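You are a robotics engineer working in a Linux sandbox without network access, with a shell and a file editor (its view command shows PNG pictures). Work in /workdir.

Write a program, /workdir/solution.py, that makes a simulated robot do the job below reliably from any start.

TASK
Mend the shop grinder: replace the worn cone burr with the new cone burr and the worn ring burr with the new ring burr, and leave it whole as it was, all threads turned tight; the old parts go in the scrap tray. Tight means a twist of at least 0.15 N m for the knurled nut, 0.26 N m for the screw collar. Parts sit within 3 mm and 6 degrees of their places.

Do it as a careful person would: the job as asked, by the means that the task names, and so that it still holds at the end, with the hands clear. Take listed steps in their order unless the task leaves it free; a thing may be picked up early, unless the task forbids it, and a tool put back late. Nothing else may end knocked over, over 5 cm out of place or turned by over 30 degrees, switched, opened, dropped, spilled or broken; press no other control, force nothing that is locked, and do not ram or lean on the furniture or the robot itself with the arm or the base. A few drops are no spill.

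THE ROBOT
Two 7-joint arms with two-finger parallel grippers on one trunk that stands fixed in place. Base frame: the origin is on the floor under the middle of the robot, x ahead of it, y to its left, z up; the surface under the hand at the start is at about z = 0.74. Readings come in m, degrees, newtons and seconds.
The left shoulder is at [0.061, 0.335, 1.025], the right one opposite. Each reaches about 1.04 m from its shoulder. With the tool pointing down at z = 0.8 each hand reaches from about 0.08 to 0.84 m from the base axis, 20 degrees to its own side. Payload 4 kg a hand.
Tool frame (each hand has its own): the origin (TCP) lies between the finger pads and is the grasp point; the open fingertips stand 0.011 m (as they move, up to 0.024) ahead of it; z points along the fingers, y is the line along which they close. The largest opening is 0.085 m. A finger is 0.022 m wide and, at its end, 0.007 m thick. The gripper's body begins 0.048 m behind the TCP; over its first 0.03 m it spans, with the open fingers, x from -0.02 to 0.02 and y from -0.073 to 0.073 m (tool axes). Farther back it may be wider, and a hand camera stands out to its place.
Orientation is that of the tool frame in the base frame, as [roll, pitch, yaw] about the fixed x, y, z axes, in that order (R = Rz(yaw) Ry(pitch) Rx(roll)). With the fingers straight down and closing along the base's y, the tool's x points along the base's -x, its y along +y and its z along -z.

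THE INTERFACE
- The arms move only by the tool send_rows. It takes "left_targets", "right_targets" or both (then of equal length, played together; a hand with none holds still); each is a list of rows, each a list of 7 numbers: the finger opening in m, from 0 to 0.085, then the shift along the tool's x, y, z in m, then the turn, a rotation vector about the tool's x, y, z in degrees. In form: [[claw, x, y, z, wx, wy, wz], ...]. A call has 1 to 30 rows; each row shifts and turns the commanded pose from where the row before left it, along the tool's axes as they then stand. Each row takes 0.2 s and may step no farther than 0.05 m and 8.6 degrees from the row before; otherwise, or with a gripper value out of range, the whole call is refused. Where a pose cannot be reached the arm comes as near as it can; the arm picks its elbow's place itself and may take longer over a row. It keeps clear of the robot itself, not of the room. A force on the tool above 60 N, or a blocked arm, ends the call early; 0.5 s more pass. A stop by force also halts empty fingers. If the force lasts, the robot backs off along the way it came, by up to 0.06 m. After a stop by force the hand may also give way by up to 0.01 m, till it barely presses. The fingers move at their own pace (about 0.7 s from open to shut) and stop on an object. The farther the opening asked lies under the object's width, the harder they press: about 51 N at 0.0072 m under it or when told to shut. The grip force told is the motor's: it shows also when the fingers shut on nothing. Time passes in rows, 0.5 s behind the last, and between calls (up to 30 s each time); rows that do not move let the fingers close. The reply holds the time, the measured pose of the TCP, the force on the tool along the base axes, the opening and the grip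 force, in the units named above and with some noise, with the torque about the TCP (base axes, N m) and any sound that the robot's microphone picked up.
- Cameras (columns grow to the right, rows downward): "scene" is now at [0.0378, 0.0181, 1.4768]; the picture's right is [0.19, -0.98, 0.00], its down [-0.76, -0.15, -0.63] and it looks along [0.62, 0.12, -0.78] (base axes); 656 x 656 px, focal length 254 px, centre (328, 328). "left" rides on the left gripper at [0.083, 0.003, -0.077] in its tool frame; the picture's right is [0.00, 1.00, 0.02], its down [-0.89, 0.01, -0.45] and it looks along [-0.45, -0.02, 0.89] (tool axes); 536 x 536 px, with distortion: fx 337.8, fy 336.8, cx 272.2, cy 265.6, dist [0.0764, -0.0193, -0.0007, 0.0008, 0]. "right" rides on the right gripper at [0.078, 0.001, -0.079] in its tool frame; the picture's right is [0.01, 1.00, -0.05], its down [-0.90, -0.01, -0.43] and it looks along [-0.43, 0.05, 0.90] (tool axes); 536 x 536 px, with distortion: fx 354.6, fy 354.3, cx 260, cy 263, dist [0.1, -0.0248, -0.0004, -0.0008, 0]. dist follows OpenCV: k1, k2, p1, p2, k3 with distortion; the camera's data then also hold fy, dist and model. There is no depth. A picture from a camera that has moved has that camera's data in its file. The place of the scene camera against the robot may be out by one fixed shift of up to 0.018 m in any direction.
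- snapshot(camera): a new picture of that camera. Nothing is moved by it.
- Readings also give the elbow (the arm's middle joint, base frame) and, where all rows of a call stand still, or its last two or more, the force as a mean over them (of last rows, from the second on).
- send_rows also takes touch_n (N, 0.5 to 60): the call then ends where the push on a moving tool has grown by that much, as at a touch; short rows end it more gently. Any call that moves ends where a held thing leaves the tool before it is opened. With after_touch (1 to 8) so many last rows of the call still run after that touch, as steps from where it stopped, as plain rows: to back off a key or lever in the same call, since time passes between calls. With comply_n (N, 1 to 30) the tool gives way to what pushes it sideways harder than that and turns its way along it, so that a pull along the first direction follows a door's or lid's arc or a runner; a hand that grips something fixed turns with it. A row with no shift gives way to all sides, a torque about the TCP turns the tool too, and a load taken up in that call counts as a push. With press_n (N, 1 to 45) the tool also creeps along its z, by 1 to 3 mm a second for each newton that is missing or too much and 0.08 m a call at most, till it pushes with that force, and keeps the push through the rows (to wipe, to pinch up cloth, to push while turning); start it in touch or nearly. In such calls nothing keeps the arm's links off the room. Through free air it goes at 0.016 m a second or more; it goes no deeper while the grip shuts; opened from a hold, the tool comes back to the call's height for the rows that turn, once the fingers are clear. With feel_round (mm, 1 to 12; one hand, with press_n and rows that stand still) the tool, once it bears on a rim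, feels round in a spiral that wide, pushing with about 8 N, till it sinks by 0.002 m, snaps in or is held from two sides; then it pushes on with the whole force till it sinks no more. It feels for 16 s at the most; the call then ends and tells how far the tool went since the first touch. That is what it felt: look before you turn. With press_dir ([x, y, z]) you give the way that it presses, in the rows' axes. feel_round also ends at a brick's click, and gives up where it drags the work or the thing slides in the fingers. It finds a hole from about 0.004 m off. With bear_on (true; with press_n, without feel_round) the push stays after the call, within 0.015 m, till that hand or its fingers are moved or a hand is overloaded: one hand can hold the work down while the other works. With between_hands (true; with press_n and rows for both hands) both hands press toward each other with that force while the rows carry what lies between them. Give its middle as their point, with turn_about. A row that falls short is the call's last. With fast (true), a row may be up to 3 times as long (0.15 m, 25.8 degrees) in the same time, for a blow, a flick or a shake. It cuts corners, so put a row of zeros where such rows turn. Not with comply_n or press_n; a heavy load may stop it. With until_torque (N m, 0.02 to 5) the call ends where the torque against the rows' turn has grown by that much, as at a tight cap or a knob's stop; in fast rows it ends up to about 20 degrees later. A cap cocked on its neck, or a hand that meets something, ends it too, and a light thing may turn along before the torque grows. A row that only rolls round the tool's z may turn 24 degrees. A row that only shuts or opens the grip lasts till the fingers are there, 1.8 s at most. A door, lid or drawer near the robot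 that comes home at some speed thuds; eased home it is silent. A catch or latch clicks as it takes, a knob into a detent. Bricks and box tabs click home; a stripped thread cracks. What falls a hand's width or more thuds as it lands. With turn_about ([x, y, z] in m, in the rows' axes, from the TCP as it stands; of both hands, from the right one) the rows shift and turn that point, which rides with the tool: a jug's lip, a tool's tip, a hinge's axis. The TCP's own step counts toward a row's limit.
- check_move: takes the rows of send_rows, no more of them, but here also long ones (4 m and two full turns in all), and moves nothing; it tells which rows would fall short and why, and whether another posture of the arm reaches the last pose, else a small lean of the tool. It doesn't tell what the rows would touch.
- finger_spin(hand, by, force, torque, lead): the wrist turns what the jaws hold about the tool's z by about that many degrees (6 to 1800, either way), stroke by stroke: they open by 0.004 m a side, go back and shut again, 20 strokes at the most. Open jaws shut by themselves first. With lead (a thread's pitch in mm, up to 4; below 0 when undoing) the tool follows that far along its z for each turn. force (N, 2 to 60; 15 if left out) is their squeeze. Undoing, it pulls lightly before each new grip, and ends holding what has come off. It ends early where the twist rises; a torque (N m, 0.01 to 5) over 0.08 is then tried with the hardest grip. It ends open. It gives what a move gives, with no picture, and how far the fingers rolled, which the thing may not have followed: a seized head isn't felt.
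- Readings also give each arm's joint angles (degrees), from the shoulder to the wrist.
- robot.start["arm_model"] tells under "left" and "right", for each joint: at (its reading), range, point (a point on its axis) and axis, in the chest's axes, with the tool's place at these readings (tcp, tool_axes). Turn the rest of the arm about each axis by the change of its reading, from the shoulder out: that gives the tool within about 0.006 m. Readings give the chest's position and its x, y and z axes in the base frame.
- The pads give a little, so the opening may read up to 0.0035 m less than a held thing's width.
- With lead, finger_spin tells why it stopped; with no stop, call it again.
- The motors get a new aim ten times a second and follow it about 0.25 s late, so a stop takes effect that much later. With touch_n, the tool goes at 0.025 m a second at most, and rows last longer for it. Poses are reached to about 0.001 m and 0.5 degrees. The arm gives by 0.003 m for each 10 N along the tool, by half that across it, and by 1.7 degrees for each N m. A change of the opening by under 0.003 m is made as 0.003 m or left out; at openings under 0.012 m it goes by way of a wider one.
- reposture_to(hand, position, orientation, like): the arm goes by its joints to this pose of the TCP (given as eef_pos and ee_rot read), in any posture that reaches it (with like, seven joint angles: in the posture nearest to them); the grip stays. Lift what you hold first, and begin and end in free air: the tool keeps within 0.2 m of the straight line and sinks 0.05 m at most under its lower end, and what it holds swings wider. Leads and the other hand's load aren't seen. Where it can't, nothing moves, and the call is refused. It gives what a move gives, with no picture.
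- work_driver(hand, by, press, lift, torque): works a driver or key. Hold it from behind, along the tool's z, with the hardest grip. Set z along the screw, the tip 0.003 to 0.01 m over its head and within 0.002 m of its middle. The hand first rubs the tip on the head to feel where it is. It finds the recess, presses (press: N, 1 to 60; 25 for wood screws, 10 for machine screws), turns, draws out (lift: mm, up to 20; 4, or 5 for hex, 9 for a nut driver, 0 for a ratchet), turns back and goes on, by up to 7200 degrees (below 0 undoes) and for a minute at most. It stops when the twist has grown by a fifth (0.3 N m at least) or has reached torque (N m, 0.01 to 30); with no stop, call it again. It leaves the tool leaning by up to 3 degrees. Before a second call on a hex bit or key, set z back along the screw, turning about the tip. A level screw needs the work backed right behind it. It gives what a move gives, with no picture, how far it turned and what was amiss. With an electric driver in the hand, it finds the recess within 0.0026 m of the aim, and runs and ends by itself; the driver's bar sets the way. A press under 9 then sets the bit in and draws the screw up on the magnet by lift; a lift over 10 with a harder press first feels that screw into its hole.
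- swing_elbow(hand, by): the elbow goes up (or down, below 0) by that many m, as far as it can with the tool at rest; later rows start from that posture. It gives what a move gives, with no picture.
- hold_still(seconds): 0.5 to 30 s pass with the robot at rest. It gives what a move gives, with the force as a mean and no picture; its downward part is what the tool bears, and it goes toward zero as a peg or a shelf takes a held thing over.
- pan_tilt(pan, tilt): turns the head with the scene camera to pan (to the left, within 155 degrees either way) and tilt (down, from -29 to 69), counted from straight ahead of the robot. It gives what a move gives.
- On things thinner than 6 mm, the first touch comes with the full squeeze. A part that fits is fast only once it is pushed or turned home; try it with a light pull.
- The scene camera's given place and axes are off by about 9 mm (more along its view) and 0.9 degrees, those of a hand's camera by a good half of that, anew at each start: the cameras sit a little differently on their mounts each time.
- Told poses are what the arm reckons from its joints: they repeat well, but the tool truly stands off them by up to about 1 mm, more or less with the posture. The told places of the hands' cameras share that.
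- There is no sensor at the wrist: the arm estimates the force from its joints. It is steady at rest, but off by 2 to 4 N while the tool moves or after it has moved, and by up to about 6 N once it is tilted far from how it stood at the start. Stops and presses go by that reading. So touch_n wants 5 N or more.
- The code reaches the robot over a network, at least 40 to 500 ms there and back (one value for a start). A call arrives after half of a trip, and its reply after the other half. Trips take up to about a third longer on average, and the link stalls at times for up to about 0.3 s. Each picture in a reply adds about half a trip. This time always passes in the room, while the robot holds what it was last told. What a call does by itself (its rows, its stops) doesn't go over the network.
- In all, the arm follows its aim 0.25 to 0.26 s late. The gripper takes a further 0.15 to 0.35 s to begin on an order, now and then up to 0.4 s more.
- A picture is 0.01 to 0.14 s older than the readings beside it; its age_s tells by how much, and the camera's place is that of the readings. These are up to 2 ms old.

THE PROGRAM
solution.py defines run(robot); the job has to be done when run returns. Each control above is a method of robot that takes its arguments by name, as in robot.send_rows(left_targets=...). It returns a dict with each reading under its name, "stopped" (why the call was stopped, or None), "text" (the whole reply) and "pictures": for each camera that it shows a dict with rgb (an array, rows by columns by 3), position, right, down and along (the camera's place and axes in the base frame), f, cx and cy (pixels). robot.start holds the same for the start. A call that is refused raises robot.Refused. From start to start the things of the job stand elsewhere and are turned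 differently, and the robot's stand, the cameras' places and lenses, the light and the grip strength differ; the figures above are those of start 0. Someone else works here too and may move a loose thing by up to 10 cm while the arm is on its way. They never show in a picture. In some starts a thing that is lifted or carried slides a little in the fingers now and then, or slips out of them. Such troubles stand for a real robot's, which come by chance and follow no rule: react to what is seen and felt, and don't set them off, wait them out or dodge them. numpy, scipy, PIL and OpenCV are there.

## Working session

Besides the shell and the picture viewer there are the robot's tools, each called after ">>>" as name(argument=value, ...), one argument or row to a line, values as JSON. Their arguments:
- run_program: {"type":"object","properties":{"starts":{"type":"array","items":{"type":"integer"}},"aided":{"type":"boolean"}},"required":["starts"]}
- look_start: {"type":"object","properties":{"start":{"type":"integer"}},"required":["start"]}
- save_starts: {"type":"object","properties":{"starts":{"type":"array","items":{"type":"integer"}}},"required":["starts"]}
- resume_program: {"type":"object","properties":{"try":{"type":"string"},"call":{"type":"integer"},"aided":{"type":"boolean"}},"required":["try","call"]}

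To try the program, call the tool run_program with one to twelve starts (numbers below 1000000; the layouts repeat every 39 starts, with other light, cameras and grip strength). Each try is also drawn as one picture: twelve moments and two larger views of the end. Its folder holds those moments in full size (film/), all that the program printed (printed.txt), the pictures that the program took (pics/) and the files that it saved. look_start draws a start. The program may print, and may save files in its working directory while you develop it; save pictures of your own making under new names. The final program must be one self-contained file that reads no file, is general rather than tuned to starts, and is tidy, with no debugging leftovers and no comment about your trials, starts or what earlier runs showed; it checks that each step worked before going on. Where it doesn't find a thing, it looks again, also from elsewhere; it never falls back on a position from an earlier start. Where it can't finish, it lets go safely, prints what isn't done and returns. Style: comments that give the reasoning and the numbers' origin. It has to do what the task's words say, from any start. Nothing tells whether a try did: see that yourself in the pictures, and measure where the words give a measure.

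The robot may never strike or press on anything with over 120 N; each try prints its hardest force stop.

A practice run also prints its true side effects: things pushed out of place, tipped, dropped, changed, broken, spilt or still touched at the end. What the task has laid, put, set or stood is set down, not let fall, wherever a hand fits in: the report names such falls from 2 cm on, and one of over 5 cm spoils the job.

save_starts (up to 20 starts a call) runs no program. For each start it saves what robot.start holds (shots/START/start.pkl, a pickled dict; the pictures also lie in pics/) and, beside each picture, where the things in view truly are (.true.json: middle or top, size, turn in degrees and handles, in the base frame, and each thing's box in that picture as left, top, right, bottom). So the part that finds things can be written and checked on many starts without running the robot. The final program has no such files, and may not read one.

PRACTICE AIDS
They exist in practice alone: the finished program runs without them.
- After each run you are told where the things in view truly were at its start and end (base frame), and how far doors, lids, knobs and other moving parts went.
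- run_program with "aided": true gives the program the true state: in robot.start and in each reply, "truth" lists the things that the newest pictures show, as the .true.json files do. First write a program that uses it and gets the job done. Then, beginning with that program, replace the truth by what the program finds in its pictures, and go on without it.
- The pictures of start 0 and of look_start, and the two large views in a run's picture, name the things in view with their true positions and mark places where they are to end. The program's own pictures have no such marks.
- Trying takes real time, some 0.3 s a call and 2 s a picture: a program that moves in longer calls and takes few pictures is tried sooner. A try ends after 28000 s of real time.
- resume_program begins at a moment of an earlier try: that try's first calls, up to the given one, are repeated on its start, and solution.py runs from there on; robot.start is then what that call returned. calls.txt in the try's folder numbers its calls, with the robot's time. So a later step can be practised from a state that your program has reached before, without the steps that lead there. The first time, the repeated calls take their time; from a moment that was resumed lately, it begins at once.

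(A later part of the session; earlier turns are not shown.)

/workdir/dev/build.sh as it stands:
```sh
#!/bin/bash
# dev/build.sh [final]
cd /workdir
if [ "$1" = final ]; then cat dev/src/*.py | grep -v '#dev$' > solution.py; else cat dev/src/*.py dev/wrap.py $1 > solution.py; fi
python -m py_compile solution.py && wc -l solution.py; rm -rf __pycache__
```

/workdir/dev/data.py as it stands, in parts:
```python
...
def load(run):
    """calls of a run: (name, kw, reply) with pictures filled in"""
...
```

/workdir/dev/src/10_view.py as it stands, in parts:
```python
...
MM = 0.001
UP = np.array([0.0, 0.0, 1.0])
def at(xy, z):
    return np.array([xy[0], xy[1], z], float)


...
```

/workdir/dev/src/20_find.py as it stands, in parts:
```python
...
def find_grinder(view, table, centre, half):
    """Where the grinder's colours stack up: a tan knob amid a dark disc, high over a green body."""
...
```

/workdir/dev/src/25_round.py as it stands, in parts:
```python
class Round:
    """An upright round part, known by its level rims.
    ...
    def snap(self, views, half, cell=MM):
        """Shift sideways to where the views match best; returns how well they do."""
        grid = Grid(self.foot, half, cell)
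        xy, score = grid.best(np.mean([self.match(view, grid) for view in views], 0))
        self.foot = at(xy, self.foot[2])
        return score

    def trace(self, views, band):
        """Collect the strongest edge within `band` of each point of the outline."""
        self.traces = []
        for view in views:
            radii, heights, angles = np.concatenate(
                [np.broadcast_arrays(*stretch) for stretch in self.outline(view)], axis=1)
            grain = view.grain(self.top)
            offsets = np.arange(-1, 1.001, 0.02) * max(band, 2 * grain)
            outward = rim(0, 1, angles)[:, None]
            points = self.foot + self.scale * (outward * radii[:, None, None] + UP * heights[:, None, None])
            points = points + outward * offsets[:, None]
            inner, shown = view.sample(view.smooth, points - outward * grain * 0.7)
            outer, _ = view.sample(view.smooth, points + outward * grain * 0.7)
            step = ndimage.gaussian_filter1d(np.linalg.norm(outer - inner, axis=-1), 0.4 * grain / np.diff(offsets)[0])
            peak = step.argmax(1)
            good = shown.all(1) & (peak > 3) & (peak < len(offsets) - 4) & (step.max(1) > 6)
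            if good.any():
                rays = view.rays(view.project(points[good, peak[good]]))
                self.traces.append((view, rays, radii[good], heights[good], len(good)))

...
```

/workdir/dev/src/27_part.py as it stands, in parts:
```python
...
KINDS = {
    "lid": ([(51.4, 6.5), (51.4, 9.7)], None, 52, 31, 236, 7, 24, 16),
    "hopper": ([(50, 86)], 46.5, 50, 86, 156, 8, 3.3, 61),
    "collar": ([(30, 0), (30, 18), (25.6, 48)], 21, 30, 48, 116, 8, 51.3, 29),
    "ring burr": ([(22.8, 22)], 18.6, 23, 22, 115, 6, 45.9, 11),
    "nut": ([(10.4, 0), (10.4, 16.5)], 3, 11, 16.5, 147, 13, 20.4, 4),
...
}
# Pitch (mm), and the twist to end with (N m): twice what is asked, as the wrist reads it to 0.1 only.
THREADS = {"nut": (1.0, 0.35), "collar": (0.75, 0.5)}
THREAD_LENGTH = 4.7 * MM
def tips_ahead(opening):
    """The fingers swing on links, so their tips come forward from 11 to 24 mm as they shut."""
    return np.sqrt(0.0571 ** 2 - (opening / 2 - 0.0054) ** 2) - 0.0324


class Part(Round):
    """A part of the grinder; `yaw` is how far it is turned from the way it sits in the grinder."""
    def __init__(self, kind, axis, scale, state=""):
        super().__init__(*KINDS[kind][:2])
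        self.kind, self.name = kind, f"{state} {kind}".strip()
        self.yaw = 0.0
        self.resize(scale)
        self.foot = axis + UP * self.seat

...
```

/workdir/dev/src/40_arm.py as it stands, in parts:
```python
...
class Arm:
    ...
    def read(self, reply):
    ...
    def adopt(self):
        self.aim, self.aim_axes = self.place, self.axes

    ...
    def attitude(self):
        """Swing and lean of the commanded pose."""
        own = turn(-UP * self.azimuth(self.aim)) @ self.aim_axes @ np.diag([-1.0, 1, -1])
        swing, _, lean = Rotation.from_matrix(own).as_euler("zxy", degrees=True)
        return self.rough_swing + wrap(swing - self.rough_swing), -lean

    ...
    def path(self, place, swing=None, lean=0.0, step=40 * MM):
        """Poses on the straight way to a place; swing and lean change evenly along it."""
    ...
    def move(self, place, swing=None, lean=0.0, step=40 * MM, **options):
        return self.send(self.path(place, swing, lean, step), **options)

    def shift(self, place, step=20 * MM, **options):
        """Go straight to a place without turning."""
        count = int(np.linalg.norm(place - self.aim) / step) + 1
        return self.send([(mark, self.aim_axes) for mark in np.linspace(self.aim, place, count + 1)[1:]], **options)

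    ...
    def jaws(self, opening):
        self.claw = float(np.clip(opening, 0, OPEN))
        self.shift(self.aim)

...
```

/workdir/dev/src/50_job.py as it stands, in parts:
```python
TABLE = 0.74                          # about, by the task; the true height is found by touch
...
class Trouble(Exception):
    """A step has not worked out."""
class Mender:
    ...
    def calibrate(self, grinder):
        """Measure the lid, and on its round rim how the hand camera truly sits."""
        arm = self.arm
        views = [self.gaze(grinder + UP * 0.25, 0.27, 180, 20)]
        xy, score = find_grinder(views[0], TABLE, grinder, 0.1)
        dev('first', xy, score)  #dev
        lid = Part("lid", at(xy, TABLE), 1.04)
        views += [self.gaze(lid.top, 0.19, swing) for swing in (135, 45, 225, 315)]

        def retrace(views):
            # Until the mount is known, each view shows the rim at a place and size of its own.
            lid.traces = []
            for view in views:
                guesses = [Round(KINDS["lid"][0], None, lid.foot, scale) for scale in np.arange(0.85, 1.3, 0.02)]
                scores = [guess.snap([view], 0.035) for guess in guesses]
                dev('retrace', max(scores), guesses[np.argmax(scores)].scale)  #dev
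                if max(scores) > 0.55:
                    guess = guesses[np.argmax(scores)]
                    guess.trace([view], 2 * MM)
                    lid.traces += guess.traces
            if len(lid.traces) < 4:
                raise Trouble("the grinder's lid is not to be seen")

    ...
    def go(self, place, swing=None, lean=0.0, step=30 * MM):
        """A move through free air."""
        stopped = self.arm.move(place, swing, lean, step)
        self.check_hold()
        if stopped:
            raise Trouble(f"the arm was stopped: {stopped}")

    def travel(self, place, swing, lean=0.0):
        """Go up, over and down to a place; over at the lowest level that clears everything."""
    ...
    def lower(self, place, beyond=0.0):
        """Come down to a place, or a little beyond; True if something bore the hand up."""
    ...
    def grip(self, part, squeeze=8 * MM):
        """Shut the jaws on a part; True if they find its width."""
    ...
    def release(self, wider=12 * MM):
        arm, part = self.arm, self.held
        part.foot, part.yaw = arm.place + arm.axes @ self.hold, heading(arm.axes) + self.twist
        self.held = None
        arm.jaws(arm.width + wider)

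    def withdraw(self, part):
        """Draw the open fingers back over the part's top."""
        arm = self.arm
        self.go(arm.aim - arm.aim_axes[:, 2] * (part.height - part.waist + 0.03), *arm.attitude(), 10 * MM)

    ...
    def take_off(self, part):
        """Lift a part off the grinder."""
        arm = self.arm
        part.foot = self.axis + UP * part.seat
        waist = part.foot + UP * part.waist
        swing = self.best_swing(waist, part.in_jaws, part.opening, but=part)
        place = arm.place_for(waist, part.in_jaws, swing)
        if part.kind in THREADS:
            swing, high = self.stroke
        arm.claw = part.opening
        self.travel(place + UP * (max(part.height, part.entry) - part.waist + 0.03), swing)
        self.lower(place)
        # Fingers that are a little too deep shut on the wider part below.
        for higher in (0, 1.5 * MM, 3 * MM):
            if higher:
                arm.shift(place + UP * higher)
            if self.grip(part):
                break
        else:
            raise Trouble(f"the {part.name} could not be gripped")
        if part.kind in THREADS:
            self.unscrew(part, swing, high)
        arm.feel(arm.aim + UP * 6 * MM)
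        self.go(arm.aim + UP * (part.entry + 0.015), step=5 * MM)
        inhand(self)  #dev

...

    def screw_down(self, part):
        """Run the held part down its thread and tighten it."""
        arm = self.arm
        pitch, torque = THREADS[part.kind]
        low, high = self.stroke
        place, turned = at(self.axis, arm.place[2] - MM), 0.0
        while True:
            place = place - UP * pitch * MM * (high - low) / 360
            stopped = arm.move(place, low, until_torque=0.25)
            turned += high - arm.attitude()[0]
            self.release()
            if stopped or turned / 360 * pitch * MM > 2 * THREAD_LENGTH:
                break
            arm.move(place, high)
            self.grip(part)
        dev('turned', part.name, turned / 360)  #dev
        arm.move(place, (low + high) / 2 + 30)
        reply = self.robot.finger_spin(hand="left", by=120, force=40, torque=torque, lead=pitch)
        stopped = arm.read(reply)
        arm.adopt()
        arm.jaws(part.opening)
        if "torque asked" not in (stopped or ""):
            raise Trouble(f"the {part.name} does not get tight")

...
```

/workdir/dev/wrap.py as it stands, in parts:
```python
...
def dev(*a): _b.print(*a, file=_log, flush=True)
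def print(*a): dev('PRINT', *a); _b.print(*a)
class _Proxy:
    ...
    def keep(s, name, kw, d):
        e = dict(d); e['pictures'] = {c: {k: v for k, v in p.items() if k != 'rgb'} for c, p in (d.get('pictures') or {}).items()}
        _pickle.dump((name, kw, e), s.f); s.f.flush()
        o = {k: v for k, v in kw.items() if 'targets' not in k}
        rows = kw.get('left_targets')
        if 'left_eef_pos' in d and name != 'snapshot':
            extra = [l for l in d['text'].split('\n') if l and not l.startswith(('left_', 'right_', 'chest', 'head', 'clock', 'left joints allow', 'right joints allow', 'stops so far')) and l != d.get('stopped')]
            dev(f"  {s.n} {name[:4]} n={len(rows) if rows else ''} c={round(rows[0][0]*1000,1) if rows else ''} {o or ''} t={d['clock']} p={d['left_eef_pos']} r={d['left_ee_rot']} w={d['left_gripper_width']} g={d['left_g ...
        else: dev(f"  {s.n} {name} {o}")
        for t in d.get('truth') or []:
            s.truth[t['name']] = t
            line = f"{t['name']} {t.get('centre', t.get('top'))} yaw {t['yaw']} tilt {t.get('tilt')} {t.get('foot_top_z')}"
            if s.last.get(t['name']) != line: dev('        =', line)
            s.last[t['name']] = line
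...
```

```bash
cd /workdir && cat > dev/ed.py <<'EOF'
import re
def sub(f, old, new):
    p='/workdir/dev/src/'+f; s=open(p).read(); assert s.count(old)==1,(s.count(old),old); open(p,'w').write(s.replace(old,new))
def method(f, name, new):
    """replace a def (top level or method) by new text"""
    p='/workdir/dev/src/'+f; s=open(p).read()
    m=re.search(r'^( *)def '+name+r'\(',s,re.M); assert m,name
    ind=m.group(1); e=re.compile(r'\n+(?= {0,%d}\S)|\n*\Z'%len(ind)).search(s,m.end())
    open(p,'w').write(s[:m.start()]+new.strip('\n')+s[e.start():])
EOF
python - <<'EOF'
import sys; sys.path.insert(0,'/workdir/dev')
from ed import *
J='50_job.py'
sub('27_part.py','''# Pitch (mm), and the twist to end with (N m): twice what is asked, as the wrist reads it to 0.1 only.
THREADS = {"nut": (1.0, 0.35), "collar": (0.75, 0.5)}''','''# Pitch (mm), and the twist that the task calls tight (N m).
THREADS = {"nut": (1.0, 0.15), "collar": (0.75, 0.26)}''')
method(J,'unscrew','''
    def feel_top(self, part):
        """Height of the hand when its half-shut fingers rest on a screwed part; it repeats to 0.1 mm."""
        arm = self.arm
        arm.claw = max(part.width - 11 * MM, 12.5 * MM)
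        place = self.axis + UP * (part.seat + part.height + tips_ahead(arm.claw))
        self.travel(place + UP * 0.025, np.mean(self.stroke))
        if not self.lower(place, 6 * MM):
            raise Trouble(f"the {part.name} is not on the grinder")
        height = arm.place[2]
        dev('top', part.name, (height - place[2]) / MM)  #dev
        self.go(place + UP * 0.025)
        return height

    def unscrew(self, part):
        """Turn the held part off its thread, stroke by stroke, until it follows a light pull."""
        arm, place, foot = self.arm, self.arm.aim, part.foot
        low, high = self.stroke
        lead = THREADS[part.kind][0] * MM * (high - low) / 360
        for part.thread in np.arange(lead, 2.2 * THREAD_LENGTH, lead):
            rise = UP * min(part.thread, 1.3 * THREAD_LENGTH)
            arm.move(place + rise, high)
            before = arm.place
            arm.shift(place + rise + UP * 5 * MM, 2.5 * MM)
            dev('pull', (arm.place - before)[2] / MM)  #dev
            if (arm.place - before)[2] > 2 * MM:
                return
            arm.shift(place + rise)
            self.release()
            arm.move(place + rise, low)
            part.foot = foot + rise
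            if not self.grip(part):
                break
        raise Trouble(f"the {part.name} does not come off its thread")
''')
sub(J,'''            swing, high = self.stroke
''','''            part.home, swing = self.feel_top(part), self.stroke[0]
''')
sub(J,'self.unscrew(part, swing, high)','self.unscrew(part)')
sub('27_part.py','''        self.yaw = 0.0
''','''        self.yaw = 0.0
        self.home = self.thread = None   # of a screwed part: how high it sat, and how far it was unscrewed
''')
method(J,'screw_down','''
    def turn_in(self, place, swing):
        """One stroke down a thread; True if it ends at the stop.

        The torque reading jumps by up to 0.3 N m on its own, so a stop counts only if the next try
        gets no further.
        """
        arm = self.arm
        reached = np.inf
        while arm.move(place, swing, until_torque=0.28):
            if arm.attitude()[0] > reached - 8:
                return True
            reached = arm.attitude()[0]
        return False

    def tighten(self, part, place):
        """Twist a part tight; True if the wrist felt it. Weak or slippery pads may need the smaller margin."""
        arm = self.arm
        pitch, tight = THREADS[part.kind]
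        for margin in (0.2, 0.1):
            arm.move(place, np.mean(self.stroke) + 40)
            stopped = arm.read(self.robot.finger_spin(hand="left", by=80, force=40, torque=tight + margin, lead=pitch))
            arm.adopt()
            arm.jaws(part.opening)
            if "torque asked" in (stopped or ""):
                return True
        return False

    def screw_down(self, part):
        """Run the held part down its thread and tighten it."""
        arm = self.arm
        low, high = self.stroke
        lead = THREADS[part.kind][0] * MM / 360
        # The hand keeps 1 mm (3 N) ahead of the part, so that the thread catches.
        begin, run = at(self.axis, arm.place[2] - MM), 0.0
        depth = (arm.place + arm.axes @ self.hold - self.axis)[2] - part.seat
        for _ in range(int(3 * THREAD_LENGTH / (lead * (high - low)))):
            place = begin - UP * min(run + lead * (high - low), depth - MM)
            at_stop = self.turn_in(place, low)
            run += lead * (high - arm.attitude()[0])
            self.release()
            dev('turned', part.name, round(run / MM, 2), 'of', round(part.thread / MM, 2), 'depth', round(depth / MM, 1), at_stop)  #dev
            if (at_stop or run > part.thread + 1.5 * MM) and self.tighten(part, place):
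                self.withdraw(part)
                if self.feel_top(part) < part.home + 0.4 * MM:
                    return
                arm.jaws(part.opening)
                self.lower(place)
            arm.move(place, high)
            if not self.grip(part):
                break
        raise Trouble(f"the {part.name} does not get tight")
''')
sub(J,'''        xy, score = find_grinder(views[0], TABLE, grinder, 0.1)
        dev('first', xy, score)  #dev
        lid = Part("lid", at(xy, TABLE), 1.04)
''','''        lid = Part("lid", grinder, 1.04)
        lid.foot = lid.likeness(views[0], 0.08)[1].foot
''')
sub(J,'''                guesses = [Round(KINDS["lid"][0], None, lid.foot, scale) for scale in np.arange(0.85, 1.3, 0.02)]
                scores = [guess.snap([view], 0.035) for guess in guesses]
                dev('retrace', max(scores), guesses[np.argmax(scores)].scale)  #dev
                if max(scores) > 0.55:
                    guess = guesses[np.argmax(scores)]
''','''                score, guess = lid.likeness(view, 0.035)
                dev('retrace', score, guess.scale)  #dev
                if score > 0.55:
''')
sub('25_round.py','''    def trace(self''','''    def likeness(self, view, half):
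        """The best match of this outline in any size: how good it is, and a Round of that size and place."""
        guesses = [Round(self.rims / MM, None, self.foot, scale) for scale in np.arange(0.85, 1.3, 0.02)]
        scores = [guess.snap([view], half) for guess in guesses]
        return max(scores), guesses[np.argmax(scores)]

    def trace(self''')
EOF
sed -i 's/^def dev(\*a): .*/def dev(*a): _b.print(*[round(float(x), 4) if isinstance(x, (float, np.floating)) else np.round(x, 2) if isinstance(x, list) else x for x in a], file=_log, flush=True)/' dev/wrap.py
sed -i "s/            s.truth\[t\['name'\]\] = t/            if 'centre' not in t: continue\n            s.truth[t['name']] = t/" dev/wrap.py; grep -h retrace runs/019*/log.txt | awk '{printf "%.2f/%.2f ", $2,$3}'; dev/build.sh
```

```text
0.74/0.95 0.77/0.91 0.81/0.91 0.73/0.91 0.72/0.91 0.79/1.01 0.75/1.01 0.68/1.01 0.75/1.01 0.77/1.01 0.83/1.01 0.86/1.01 0.84/1.15 0.69/1.17 0.78/1.19 0.74/1.19 0.72/1.19 0.91/1.07 0.73/1.07 0.85/1.07 0.82/1.07 0.83/1.07 0.82/1.07 0.72/1.07 0.75/0.99 0.80/0.99 0.86/0.99 0.78/0.99 0.72/0.99 0.65/0.99 0.78/0.99 0.73/0.99 0.66/1.01 0.64/0.99 0.66/1.01 0.70/1.01 0.82/1.05 0.72/1.05 0.69/1.05 0.63/1.05 0.75/1.07 0.83/1.05 0.81/1.05 0.83/1.05 0.74/1.05 0.90/1.05 0.89/1.05 0.86/1.05 1251 solution.py
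```

>>> run_program(
  starts=[25,29,34,1,14,28,31,38],
  aided=true,
)

```text
start 25: the program ran to its end; ended at 1409 s after 752 calls; force stops 0; side effects: none; picture: runs/020_start25/film.png
truly, at the start (base frame, m): new cone burr middle [0.579, 0.094, 0.752], turned 180.0 degrees; new ring burr middle [0.828, -0.118, 0.751], turned 38.0 degrees; bean hopper middle [0.681, 0.229, 0.95], turned -89.0 degrees; hopper lid middle [0.681, 0.229, 1.006], turned -89.0 degrees; screw collar middle [0.681, 0.229, 0.888], turned -89.0 degrees; scrap tray top [0.756, 0.44, 0.743], turned -101.0 degrees; outlet gate middle [0.608, -0.121, 0.783], turned -96.0 degrees; slotted block middle [0.608, -0.121, 0.751], turned -96.0 degrees
truly, at the end (base frame, m): bean hopper middle [0.681, 0.23, 0.95], turned -89.0 degrees; hopper lid middle [0.682, 0.229, 1.006], turned -90.0 degrees; screw collar middle [0.681, 0.229, 0.888], turned 7.0 degrees; worn cone burr middle [0.749, 0.403, 0.756], turned 1.0 degrees; worn ring burr middle [0.76, 0.461, 0.755], turned -70.0 degrees; scrap tray top [0.756, 0.44, 0.743], turned -101.0 degrees

start 29: the program ran to its end; ended at 1476 s after 716 calls; force stops 0; side effects: none; picture: runs/020_start29/film.png
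truly, at the start (base frame, m): new cone burr middle [0.559, 0.233, 0.762], turned -161.0 degrees; new ring burr middle [0.614, 0.108, 0.761], turned -112.0 degrees; bean hopper middle [0.641, 0.354, 0.953], turned -78.0 degrees; hopper lid middle [0.641, 0.354, 1.006], turned -78.0 degrees; screw collar middle [0.641, 0.354, 0.892], turned -78.0 degrees; scrap tray top [0.692, 0.545, 0.754], turned -87.0 degrees; outlet gate middle [0.568, -0.017, 0.792], turned -61.0 degrees; slotted block middle [0.568, -0.017, 0.761], turned -61.0 degrees; thick bleach bottle middle [0.726, 0.197, 0.883], turned 128.0 degrees
truly, at the end (base frame, m): bean hopper middle [0.641, 0.353, 0.953], turned -78.0 degrees; finger guard middle [0.64, 0.353, 0.952], turned -78.0 degrees; hopper lid middle [0.642, 0.354, 1.006], turned -77.0 degrees; screw collar middle [0.641, 0.354, 0.892], turned 80.0 degrees; worn cone burr middle [0.693, 0.509, 0.766], turned -64.0 degrees; worn ring burr middle [0.691, 0.567, 0.765], turned -60.0 degrees; scrap tray top [0.692, 0.545, 0.754], turned -87.0 degrees; thick bleach bottle middle [0.726, 0.197, 0.883], turned 128.0 degrees

start 34: the program ran to its end; ended at 1491 s after 741 calls; force stops 0; side effects: none; picture: runs/020_start34/film.png
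truly, at the start (base frame, m): new cone burr middle [0.537, 0.381, 0.749], turned -137.0 degrees; new ring burr middle [0.586, 0.437, 0.748], turned -156.0 degrees; bean hopper middle [0.45, 0.47, 0.945], turned -55.0 degrees; hopper lid middle [0.45, 0.47, 1.0], turned -55.0 degrees; screw collar middle [0.45, 0.47, 0.883], turned -55.0 degrees; scrap tray top [0.423, 0.7, 0.741], turned -48.0 degrees; outlet gate middle [0.547, 0.134, 0.781], turned 5.0 degrees; slotted block middle [0.547, 0.134, 0.749], turned 5.0 degrees
truly, at the end (base frame, m): bean hopper middle [0.45, 0.47, 0.945], turned -55.0 degrees; hopper lid middle [0.45, 0.469, 1.0], turned -55.0 degrees; screw collar middle [0.45, 0.47, 0.883], turned 64.0 degrees; worn cone burr middle [0.449, 0.673, 0.753], turned -18.0 degrees; worn ring burr middle [0.409, 0.716, 0.752], turned -27.0 degrees; scrap tray top [0.423, 0.7, 0.741], turned -48.0 degrees

start 1: the program ran to its end; ended at 374 s after 195 calls; force stops 0; side effects: gr collar is still touched; picture: runs/020_start1/film.png
truly, at the start (base frame, m): new cone burr middle [0.718, -0.107, 0.762], turned -8.0 degrees; new ring burr middle [0.515, -0.065, 0.761], turned -139.0 degrees; bean hopper middle [0.627, 0.13, 0.953], turned -94.0 degrees; hopper lid middle [0.627, 0.13, 1.006], turned -94.0 degrees; screw collar middle [0.627, 0.13, 0.892], turned -94.0 degrees; scrap tray top [0.73, 0.321, 0.754], turned -92.0 degrees; outlet gate middle [0.476, -0.205, 0.792], turned -117.0 degrees; slotted block middle [0.476, -0.205, 0.761], turned -117.0 degrees
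truly, at the end (base frame, m): new cone burr middle [0.718, -0.107, 0.762], turned -8.0 degrees; new ring burr middle [0.515, -0.065, 0.761], turned -139.0 degrees; bean hopper middle [0.591, -0.008, 0.794], turned -153.0 degrees; finger guard middle [0.59, -0.008, 0.793], turned -153.0 degrees; hopper lid middle [0.576, 0.305, 0.766], turned -77.0 degrees; knurled nut middle [0.627, 0.13, 0.908], turned -94.0 degrees; screw collar middle [0.485, 0.218, 0.946], turned -47.0 degrees; worn cone burr middle [0.627, 0.13, 0.88], turned -94.0 degrees; worn ring burr middle [0.627, 0.13, 0.879], turned -94.0 degrees; scrap tray middle [0.73, 0.321, 0.765], turned -92.0 degrees
The grinder is not mended: the arm was stopped: stopped in row 3 (left hand): the arm was blocked (upper arm on something outside); the commanded pose is now the measured one.

start 14: the program ran to its end; ended at 1554 s after 752 calls; force stops 0; side effects: none; picture: runs/020_start14/film.png
truly, at the start (base frame, m): new cone burr middle [0.715, -0.138, 0.751], turned 71.0 degrees; new ring burr middle [0.626, -0.038, 0.75], turned 102.0 degrees; bean hopper middle [0.628, 0.13, 0.952], turned -95.0 degrees; hopper lid middle [0.628, 0.13, 1.009], turned -95.0 degrees; screw collar middle [0.628, 0.13, 0.888], turned -95.0 degrees; scrap tray top [0.752, 0.317, 0.742], turned -87.0 degrees; outlet gate middle [0.47, -0.181, 0.779], turned -132.0 degrees; slotted block middle [0.47, -0.181, 0.749], turned -132.0 degrees
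truly, at the end (base frame, m): bean hopper middle [0.628, 0.13, 0.952], turned -93.0 degrees; hopper lid middle [0.629, 0.129, 1.009], turned -94.0 degrees; screw collar middle [0.628, 0.13, 0.888], turned -20.0 degrees; worn cone burr middle [0.754, 0.28, 0.755], turned -19.0 degrees; worn ring burr middle [0.751, 0.339, 0.754], turned -74.0 degrees; scrap tray top [0.752, 0.317, 0.742], turned -87.0 degrees

start 28: the program ran to its end; ended at 835 s after 474 calls; force stops 0; side effects: none; picture: runs/020_start28/film.png
truly, at the start (base frame, m): new cone burr middle [0.492, -0.117, 0.761], turned 176.0 degrees; new ring burr middle [0.498, -0.234, 0.76], turned 120.0 degrees; bean hopper middle [0.628, 0.009, 0.95], turned -103.0 degrees; hopper lid middle [0.628, 0.009, 1.004], turned -103.0 degrees; screw collar middle [0.628, 0.009, 0.891], turned -103.0 degrees; scrap tray top [0.78, 0.189, 0.753], turned -98.0 degrees; outlet gate middle [0.439, -0.286, 0.792], turned -145.0 degrees; tumbler middle [0.55, 0.191, 0.795], turned -57.0 degrees; slotted block middle [0.439, -0.286, 0.761], turned -145.0 degrees
truly, at the end (base frame, m): new cone burr middle [0.503, -0.168, 0.761], turned 180.0 degrees; new ring burr middle [0.498, -0.234, 0.76], turned 120.0 degrees; spacer ring middle [0.452, -0.037, 0.753], turned 140.0 degrees; bean hopper middle [0.43, -0.192, 0.793], turned -109.0 degrees; finger guard middle [0.431, -0.193, 0.792], turned -109.0 degrees; hopper lid middle [0.656, 0.253, 0.765], turned -172.0 degrees; knurled nut middle [0.563, -0.126, 0.758], turned -110.0 degrees; screw collar middle [0.664, 0.143, 0.774], turned -75.0 degrees; worn cone burr middle [0.774, 0.153, 0.765], turned -93.0 degrees; worn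 ring burr middle [0.783, 0.212, 0.764], turned -84.0 degrees; scrap tray top [0.78, 0.189, 0.753], turned -98.0 degrees; outlet gate middle [0.439, -0.286, 0.792], turned -145.0 degrees; tumbler middle [0.55, 0.191, 0.795], turned -57.0 degrees; slotted block middle [0.439, -0.286, 0.761], turned -145.0 degrees; white bush middle [0.543, -0.331, 0.761], turned -68.0 degrees; star knob middle [0.612, -0.33, 0.765], turned -122.0 degrees
The grinder is not mended: the new cone burr is not to be found.

start 31: the program ran to its end; ended at 1410 s after 779 calls; force stops 0; side effects: gr lid was dropped, not set down; picture: runs/020_start31/film.png
truly, at the start (base frame, m): new cone burr middle [0.709, -0.025, 0.744], turned -105.0 degrees; new ring burr middle [0.659, -0.052, 0.743], turned 97.0 degrees; bean hopper middle [0.635, 0.105, 0.941], turned -95.0 degrees; hopper lid middle [0.635, 0.105, 0.997], turned -95.0 degrees; screw collar middle [0.635, 0.105, 0.879], turned -95.0 degrees; scrap tray top [0.76, 0.272, 0.735], turned -104.0 degrees
truly, at the end (base frame, m): bean hopper middle [0.635, 0.106, 0.941], turned -96.0 degrees; finger guard middle [0.635, 0.106, 0.94], turned -96.0 degrees; hopper lid middle [0.528, -0.046, 0.748], turned -113.0 degrees; screw collar middle [0.635, 0.105, 0.879], turned 169.0 degrees; worn cone burr middle [0.752, 0.237, 0.748], turned -21.0 degrees; worn ring burr middle [0.767, 0.294, 0.747], turned -76.0 degrees; scrap tray top [0.761, 0.272, 0.735], turned -104.0 degrees; outlet gate middle [0.504, -0.254, 0.777], turned -71.0 degrees; slotted block middle [0.504, -0.254, 0.744], turned -71.0 degrees; white bush middle [0.583, -0.252, 0.745], turned -50.0 degrees; star knob middle [0.658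, -0.245, 0.747], turned -118.0 degrees; steel arm middle [0.578, -0.325, 0.749], turned -5.0 degrees; wooden ribs middle [0.618, -0.361, 0.735], turned 24.0 degrees; tumbler middle [0.532, 0.314, 0.777], turned -176.0 degrees; brass arm middle [0.576, -0.407, 0.752], turned -16.0 degrees; scrap tray middle [0.761, 0.272, 0.746], turned -104.0 degrees
The grinder is not mended: the lid slipped out of the fingers.

start 38: the program ran to its end; ended at 1416 s after 745 calls; force stops 0; side effects: none; picture: runs/020_start38/film.png
truly, at the start (base frame, m): new cone burr middle [0.557, 0.091, 0.761], turned -27.0 degrees; new ring burr middle [0.376, 0.028, 0.761], turned -25.0 degrees; bean hopper middle [0.465, 0.223, 0.955], turned -84.0 degrees; hopper lid middle [0.465, 0.223, 1.009], turned -84.0 degrees; screw collar middle [0.465, 0.223, 0.894], turned -84.0 degrees; scrap tray top [0.546, 0.453, 0.753], turned -85.0 degrees; outlet gate middle [0.366, -0.135, 0.791], turned -110.0 degrees; leaflet middle [0.722, 0.095, 0.881], turned -86.0 degrees; star knob middle [0.556, -0.106, 0.764], turned -73.0 degrees; white bush middle [0.472, -0.129, 0.763], turned -39.0 degrees; scrap tray middle [0.546, 0.453, 0.765], turned -85.0 degrees; slotted block middle [0.366, -0.135, 0.761], turned -110.0 degrees
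truly, at the end (base frame, m): bean hopper middle [0.464, 0.222, 0.955], turned -85.0 degrees; hopper lid middle [0.465, 0.223, 1.009], turned -82.0 degrees; screw collar middle [0.465, 0.223, 0.894], turned -11.0 degrees; worn cone burr middle [0.549, 0.417, 0.766], turned -59.0 degrees; worn ring burr middle [0.544, 0.476, 0.765], turned -52.0 degrees; scrap tray top [0.546, 0.453, 0.753], turned -85.0 degrees
```

```bash
cd /workdir; tail -n 14 runs/020_start1/log.txt | cut -c1-200; python - <<'EOF'
import sys; sys.path.insert(0,'dev')
import pickle,glob,numpy as np
def calls(run):
    out=[]; f=open(f'{run}/replies.pkl','rb')
    while True:
        try: out.append(pickle.load(f))
        except EOFError: return out
for n,k,d in calls('runs/020_start1')[-5:]:
    if 'left_elbow' in d: print(d['left_joint angles'],d['left_elbow'])
for r in sorted(glob.glob('runs/020*')):
    C=[d for n,k,d in calls(r) if 'left_elbow' in d][8:]
    print(r,max(d['left_elbow'][1] for d in C),min(d['left_joint angles'][2] for d in C),max(d['left_joint angles'][2] for d in C))
m=calls('runs/020_start1')[0][2]['arm_model']['left']; print(m)
EOF
```

```text
        = screw collar [0.627, 0.131, 0.933] yaw 173.0 tilt 0 [0.908, 0.957]
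  191 send n=1 c=44.2  t=365.4 p=[0.6278 0.1304 0.9571] r=[-179.8 0.0 115.0] w=0.0519 g=49.1 F=[-1.1 -0.2 0.9] T=[0.12 -0.1 -0.12] q3=-8.9  
        = screw collar [0.627, 0.131, 0.932] yaw 173.0 tilt 0 [0.907, 0.957]
  192 snapshot {'camera': 'left'}
INHAND collar 0.55 [ 0.43  0.08 -0.  ] size 1.011 [0.72] hold [ 0.5 -0.  51. ]
travel [0.4836 0.2249 0.9001] 90.0 0.0 level 0.238
  193 send n=2 c=44.2  t=366.6 p=[0.6276 0.1305 0.9877] r=[-179.8 0.1 115.0] w=0.0519 g=49.7 F=[0.0 -0.5 0.4] T=[0.21 0.09 -0.1] q3=-8.6  
        = screw collar [0.627, 0.131, 0.962] yaw 173.0 tilt 0 [0.938, 0.987]
  194 send n=27 c=44.2  t=372.7 p=[0.4835 0.2149 0.9925] r=[-179.7 0.2 -105.5] w=0.0519 g=49.1 F=[0.4 0.9 -0.1] T=[-0.02 0.05 -0.06] q3=-69.9  ['the left upper arm leant on something up to 55 N' 'hard
        = screw collar [0.483, 0.214, 0.967] yaw -48.0 tilt 0 [0.943, 0.992]
  195 send n=3 c=44.2  t=373.8 p=[0.4843 0.2189 0.9709] r=[-179.0 1.3 -105.4] w=0.0519 g=49.6 F=[0.1 0.4 1.2] T=[0.0 0.16 0.09] q3=-67.9 stopped in row 3 (left hand): the arm was blocked (upper arm on
        = screw collar [0.485, 0.218, 0.946] yaw -47.0 tilt 2 [0.921, 0.971]
PRINT The grinder is not mended: the arm was stopped: stopped in row 3 (left hand): the arm was blocked (upper arm on something outside); the commanded pose is now the measured one.
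real 11:48:47 402 cpu 10
[15.3, 44.7, -8.9, 56.4, 6.2, 79.4, -137.8] [0.3458, 0.257, 1.3241]
[15.6, 43.9, -8.6, 52.4, 5.8, 84.1, -137.4] [0.3421, 0.2569, 1.329]
[-26.4, 36.9, -69.9, 90.5, 35.5, 77.4, 57.9] [0.278, 0.449, 1.3648]
[-25.5, 37.3, -67.9, 93.5, 37.3, 73.8, 56.3] [0.282, 0.446, 1.3629]
runs/020_start1 0.449 -69.9 -8.0
runs/020_start14 0.3949 -37.3 41.9
runs/020_start25 0.399 -22.1 47.2
runs/020_start28 0.31 -28.4 40.4
runs/020_start29 0.5122 -29.2 45.2
runs/020_start31 0.3909 -31.4 38.5
runs/020_start34 0.5101 -49.4 65.3
runs/020_start38 0.4051 -16.2 116.0
{'at': [116.49, -14.61, 84.14, 77.53, 14.96, 103.52, 151.02], 'range': [[-175.0, 175.0], [-126.0, 126.0], [-175.0, 175.0], [2.0, 145.0], [-175.0, 175.0], [-117.0, 117.0], [-175.0, 175.0]], 'point': [[0.06, 0.33, -0.1284], [0.0648, 0.3276, 0.0], [0.0942, 0.3723, 0.2036], [0.1145, 0.4146, 0.4088], [0.2885, 0.3112, 0.4591], [0.3786, 0.2612, 0.4839], [0.3785, 0.261, 0.3165]], 'axis': [[0.0, 0.0, -1.0], [0.895, -0.446, 0.0], [0.1125, 0.2258, 0.9677], [0.5206, 0.8161, -0.251], [0.8507, -0.4707, 0.2341], [0.4842, 0.875, 0.0], [0.0003, -0.0002, -1.0]], 'slides': [False, False, False, False, False, False, False], 'tcp': [0.3786, 0.261, 0.1744], 'tool_axes': [[-1.0, -0.0004, -0.0003], [-0.0004, 1.0, -0.0002], [0.0003, -0.0002, -1.0]]}
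```

```bash
cd /workdir && tail -n 22 runs/020_start31/log.txt | cut -c1-330; grep -v "^  [0-9]\|^travel" runs/020_start28/log.txt | tail -n 32 | cut -c1-150
```

```text
VS lid [ 0.5271 -0.0474  0.7322] [0.1 0.6 1.2]
travel [ 0.5271 -0.0474  0.8237] 180.0 0.0 level 0.098
  768 send n=6 c=41.3  t=1397.5 p=[0.5278 -0.0468 0.8282] r=[-179.7 -0.1 -39.3] w=0.0412 g=0.0 F=[0.7 2.2 0.9] T=[-0.44 0.02 0.04] q3=-4.3  
  769 send n=1 c=41.3  t=1398.2 p=[0.5277 -0.0473 0.8226] r=[-179.7 0.0 -39.2] w=0.0412 g=0.1 F=[0.7 2.1 0.8] T=[-0.44 -0.05 0.24] q3=-4.2  
  770 send n=7 c=41.3 {'touch_n': 6} t=1400.2 p=[0.5275 -0.0467 0.7874] r=[-179.7 0.0 -39.2] w=0.0412 g=0.3 F=[1.2 2.1 1.4] T=[-0.44 0.02 0.21] q3=-4.0  
  771 send n=1 c=41.3  t=1401.2 p=[0.5272 -0.0478 0.7868] r=[-179.7 -0.1 -39.2] w=0.0412 g=0.3 F=[1.3 2.3 0.9] T=[-0.54 -0.01 0.2] q3=-4.0  
  772 send n=2 c=41.3 {'touch_n': 6} t=1402.1 p=[0.5276 -0.0478 0.7809] r=[-179.7 0.0 -39.2] w=0.0412 g=0.0 F=[1.4 2.8 0.4] T=[-0.57 0.13 0.23] q3=-4.0  
  773 send n=1 c=41.3  t=1402.8 p=[0.5263 -0.0471 0.7791] r=[179.6 0.0 -39.7] w=0.0412 g=0.1 F=[1.8 2.5 0.0] T=[-0.56 0.05 0.25] q3=-4.6  
  774 send n=4 c=41.3 {'touch_n': 6} t=1404.2 p=[0.5267 -0.0473 0.7725] r=[179.6 0.0 -39.7] w=0.0412 g=0.2 F=[0.7 2.2 1.3] T=[-0.42 -0.08 0.16] q3=-4.6  
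  775 send n=1 c=17.3  t=1406.0 p=[0.5266 -0.0474 0.7727] r=[179.7 0.0 -39.7] w=0.0252 g=93.6 F=[0.8 2.4 1.0] T=[-0.41 -0.05 0.1] q3=-4.5  
grip lid -0.1
  776 send n=3 c=17.3  t=1407.3 p=[0.5266 -0.0472 0.7928] r=[179.6 0.0 -39.7] w=0.0252 g=93.8 F=[0.2 1.4 0.1] T=[-0.3 0.0 0.13] q3=-4.7  
        = hopper lid [0.527, -0.048, 0.768] yaw -113.0 tilt 0 [0.752, 0.785]
  777 send n=1 c=17.3  t=1408.1 p=[0.5266 -0.0471 0.7924] r=[179.6 0.0 -39.7] w=0.0252 g=93.8 F=[0.2 1.6 0.3] T=[-0.34 0.01 0.14] q3=-4.7  
        = hopper lid [0.527, -0.048, 0.768] yaw -113.0 tilt 0 [0.751, 0.784]
  778 snapshot {'camera': 'left'}
INHAND lid 0.52 [-0.24 -0.2  -0.  ] size 1.006 [0.67] hold [ 0.4 -0.1 41. ]
travel [0.6342 0.106  1.049 ] 179.875 0.0 level 0.317
  779 send n=9 c=17.3  t=1409.7 p=[0.5272 -0.0467 0.9023] r=[179.6 0.1 -39.7] w=0.0176 g=0.1 F=[0.6 1.4 0.4] T=[-0.42 -0.05 0.2] q3=-5.2 stopped in row 4 (left hand): the held thing left the tool; the comman 
        = hopper lid [0.528, -0.046, 0.748] yaw -113.0 tilt 0 [0.731, 0.765]
PRINT The grinder is not mended: the lid slipped out of the fingers.
real 11:48:15 1335 cpu 15
        = bean hopper [0.43, -0.193, 0.793] yaw -110.0 tilt 0 [0.749, 0.837]
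        = finger guard [0.43, -0.193, 0.792] yaw -110.0 tilt 0 [0.761, 0.823]
sighting new cone burr [ 0.4908 -0.1182] 0.7525
sighting new cone burr [ 0.5613 -0.1272] 0.6242
sighting new cone burr [ 0.4998 -0.2247] 0.5385
sighting new cone burr [ 0.4578 -0.0447] 0.529
        = new cone burr [0.493, -0.12, 0.761] yaw 176.0 tilt 0 [0.749, 0.774]
        = new cone burr [0.503, -0.168, 0.761] yaw 180.0 tilt 0 [0.749, 0.774]
inspect new cone burr 0.1092
inspect new cone burr 0.3396
inspect new cone burr 0.2684
inspect new cone burr 0.246
sighting new cone burr [ 0.5028 -0.1692] 0.8145
sighting new cone burr [ 0.5613 -0.1272] 0.6465
sighting new cone burr [ 0.5028 -0.2307] 0.4959
sighting new cone burr [ 0.4593 -0.0417] 0.3923
        = bean hopper [0.431, -0.192, 0.793] yaw -110.0 tilt 0 [0.749, 0.837]
inspect new cone burr 0.7436
inspect dz 0.4092 [1.   0.92]
VS new cone burr [ 0.5039 -0.1682  0.75  ] [ 0.9 -0.2  1. ]
slot [0.0063 0.0092] 89.5 -257.0
inspect new cone burr 0.373
        = bean hopper [0.434, -0.194, 0.794] yaw -110.0 tilt 5 [0.746, 0.843]
        = finger guard [0.433, -0.194, 0.794] yaw -110.0 tilt 5 [0.76, 0.827]
        = bean hopper [0.435, -0.193, 0.795] yaw -109.0 tilt 6 [0.745, 0.845]
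        = finger guard [0.435, -0.194, 0.794] yaw -109.0 tilt 6 [0.76, 0.828]
inspect new cone burr 0.3341
        = bean hopper [0.43, -0.192, 0.793] yaw -109.0 tilt 0 [0.749, 0.837]
        = finger guard [0.431, -0.193, 0.792] yaw -109.0 tilt 0 [0.761, 0.823]
inspect new cone burr 0.2355
PRINT The grinder is not mended: the new cone burr is not to be found.
real 11:48:13 809 cpu 13
```

View /workdir/runs/020_start1/film.png

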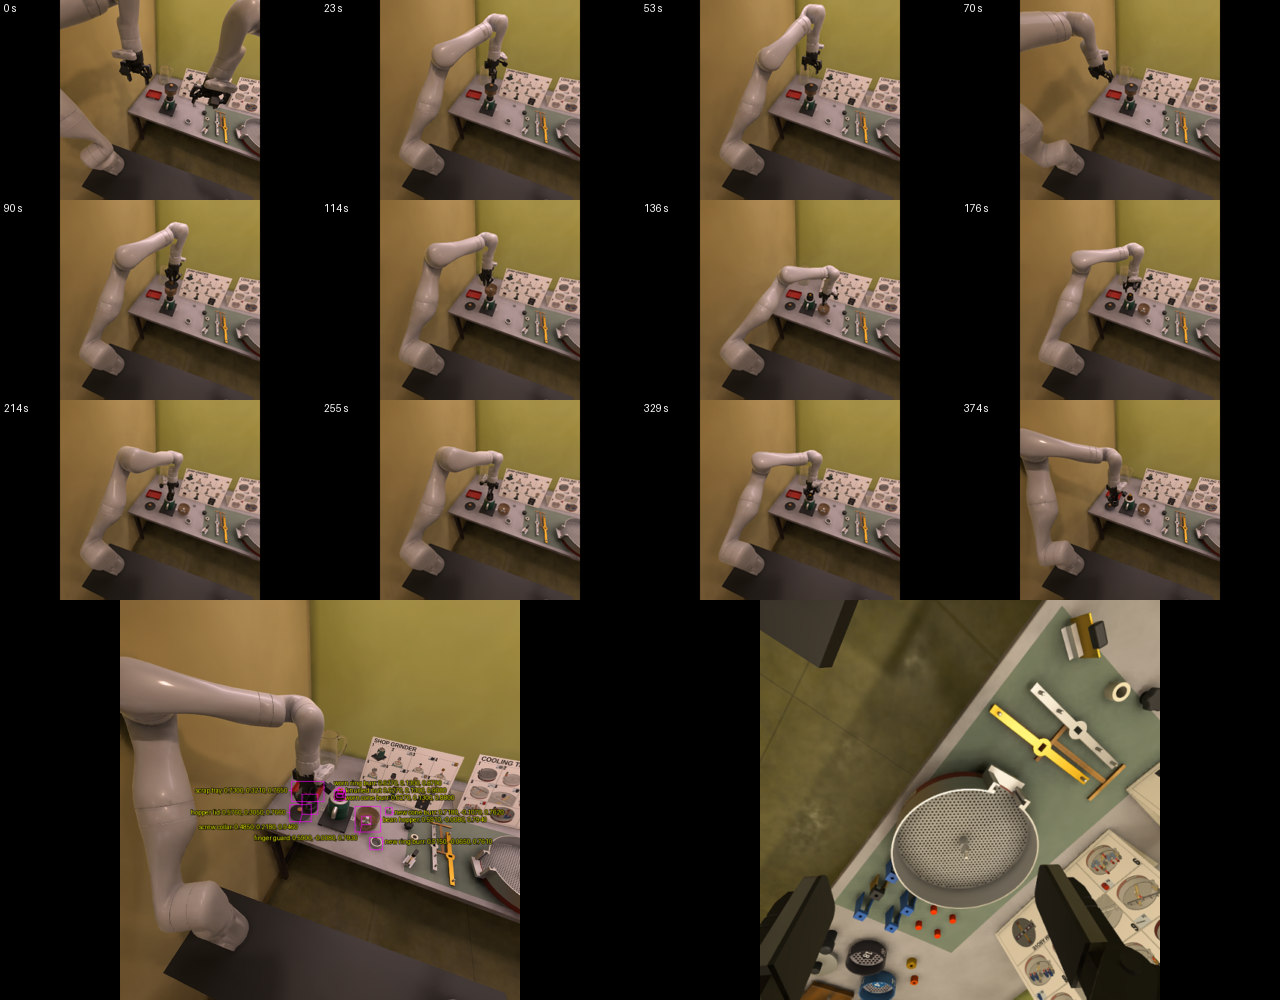

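```bash
cd /workdir && cat > dev/t_elbow.py <<'EOF'
import sys,pickle,glob,numpy as np,cv2
def calls(run):
    out=[]; f=open(f'{run}/replies.pkl','rb')
    while True:
        try: out.append(pickle.load(f))
        except EOFError: return out
if __name__=='__main__':
    R=sorted(glob.glob(f'runs/{sys.argv[1]}*')); im=np.full((len(R)*130,1500,3),255,np.uint8)
    for k,r in enumerate(R):
        C=[d for n,_,d in calls(r) if 'left_elbow' in d]
        t=np.array([d['clock'] for d in C]); q=np.array([d['left_joint angles'] for d in C]); e=np.array([d['left_elbow'] for d in C])-[0.061,0.335,0]; p=np.array([d['left_eef_pos'] for d in C])-[0.061,0.335,0]
        side=(p[:,0]*e[:,1]-p[:,1]*e[:,0])/np.hypot(p[:,0],p[:,1])
        y0=k*130+65; cv2.line(im,(0,y0),(1500,y0),(200,200,200)); cv2.putText(im,r[5:],(0,y0-45),0,0.45,(0,0,0))
        cv2.polylines(im,[np.int32(np.c_[t,y0-side*350])],False,(0,0,255)); cv2.polylines(im,[np.int32(np.c_[t,y0-q[:,6]*0.15])],False,(255,150,0))
    cv2.imwrite('pics/a.png',im)
EOF
python dev/t_elbow.py 020
```

```text
(no output)
```

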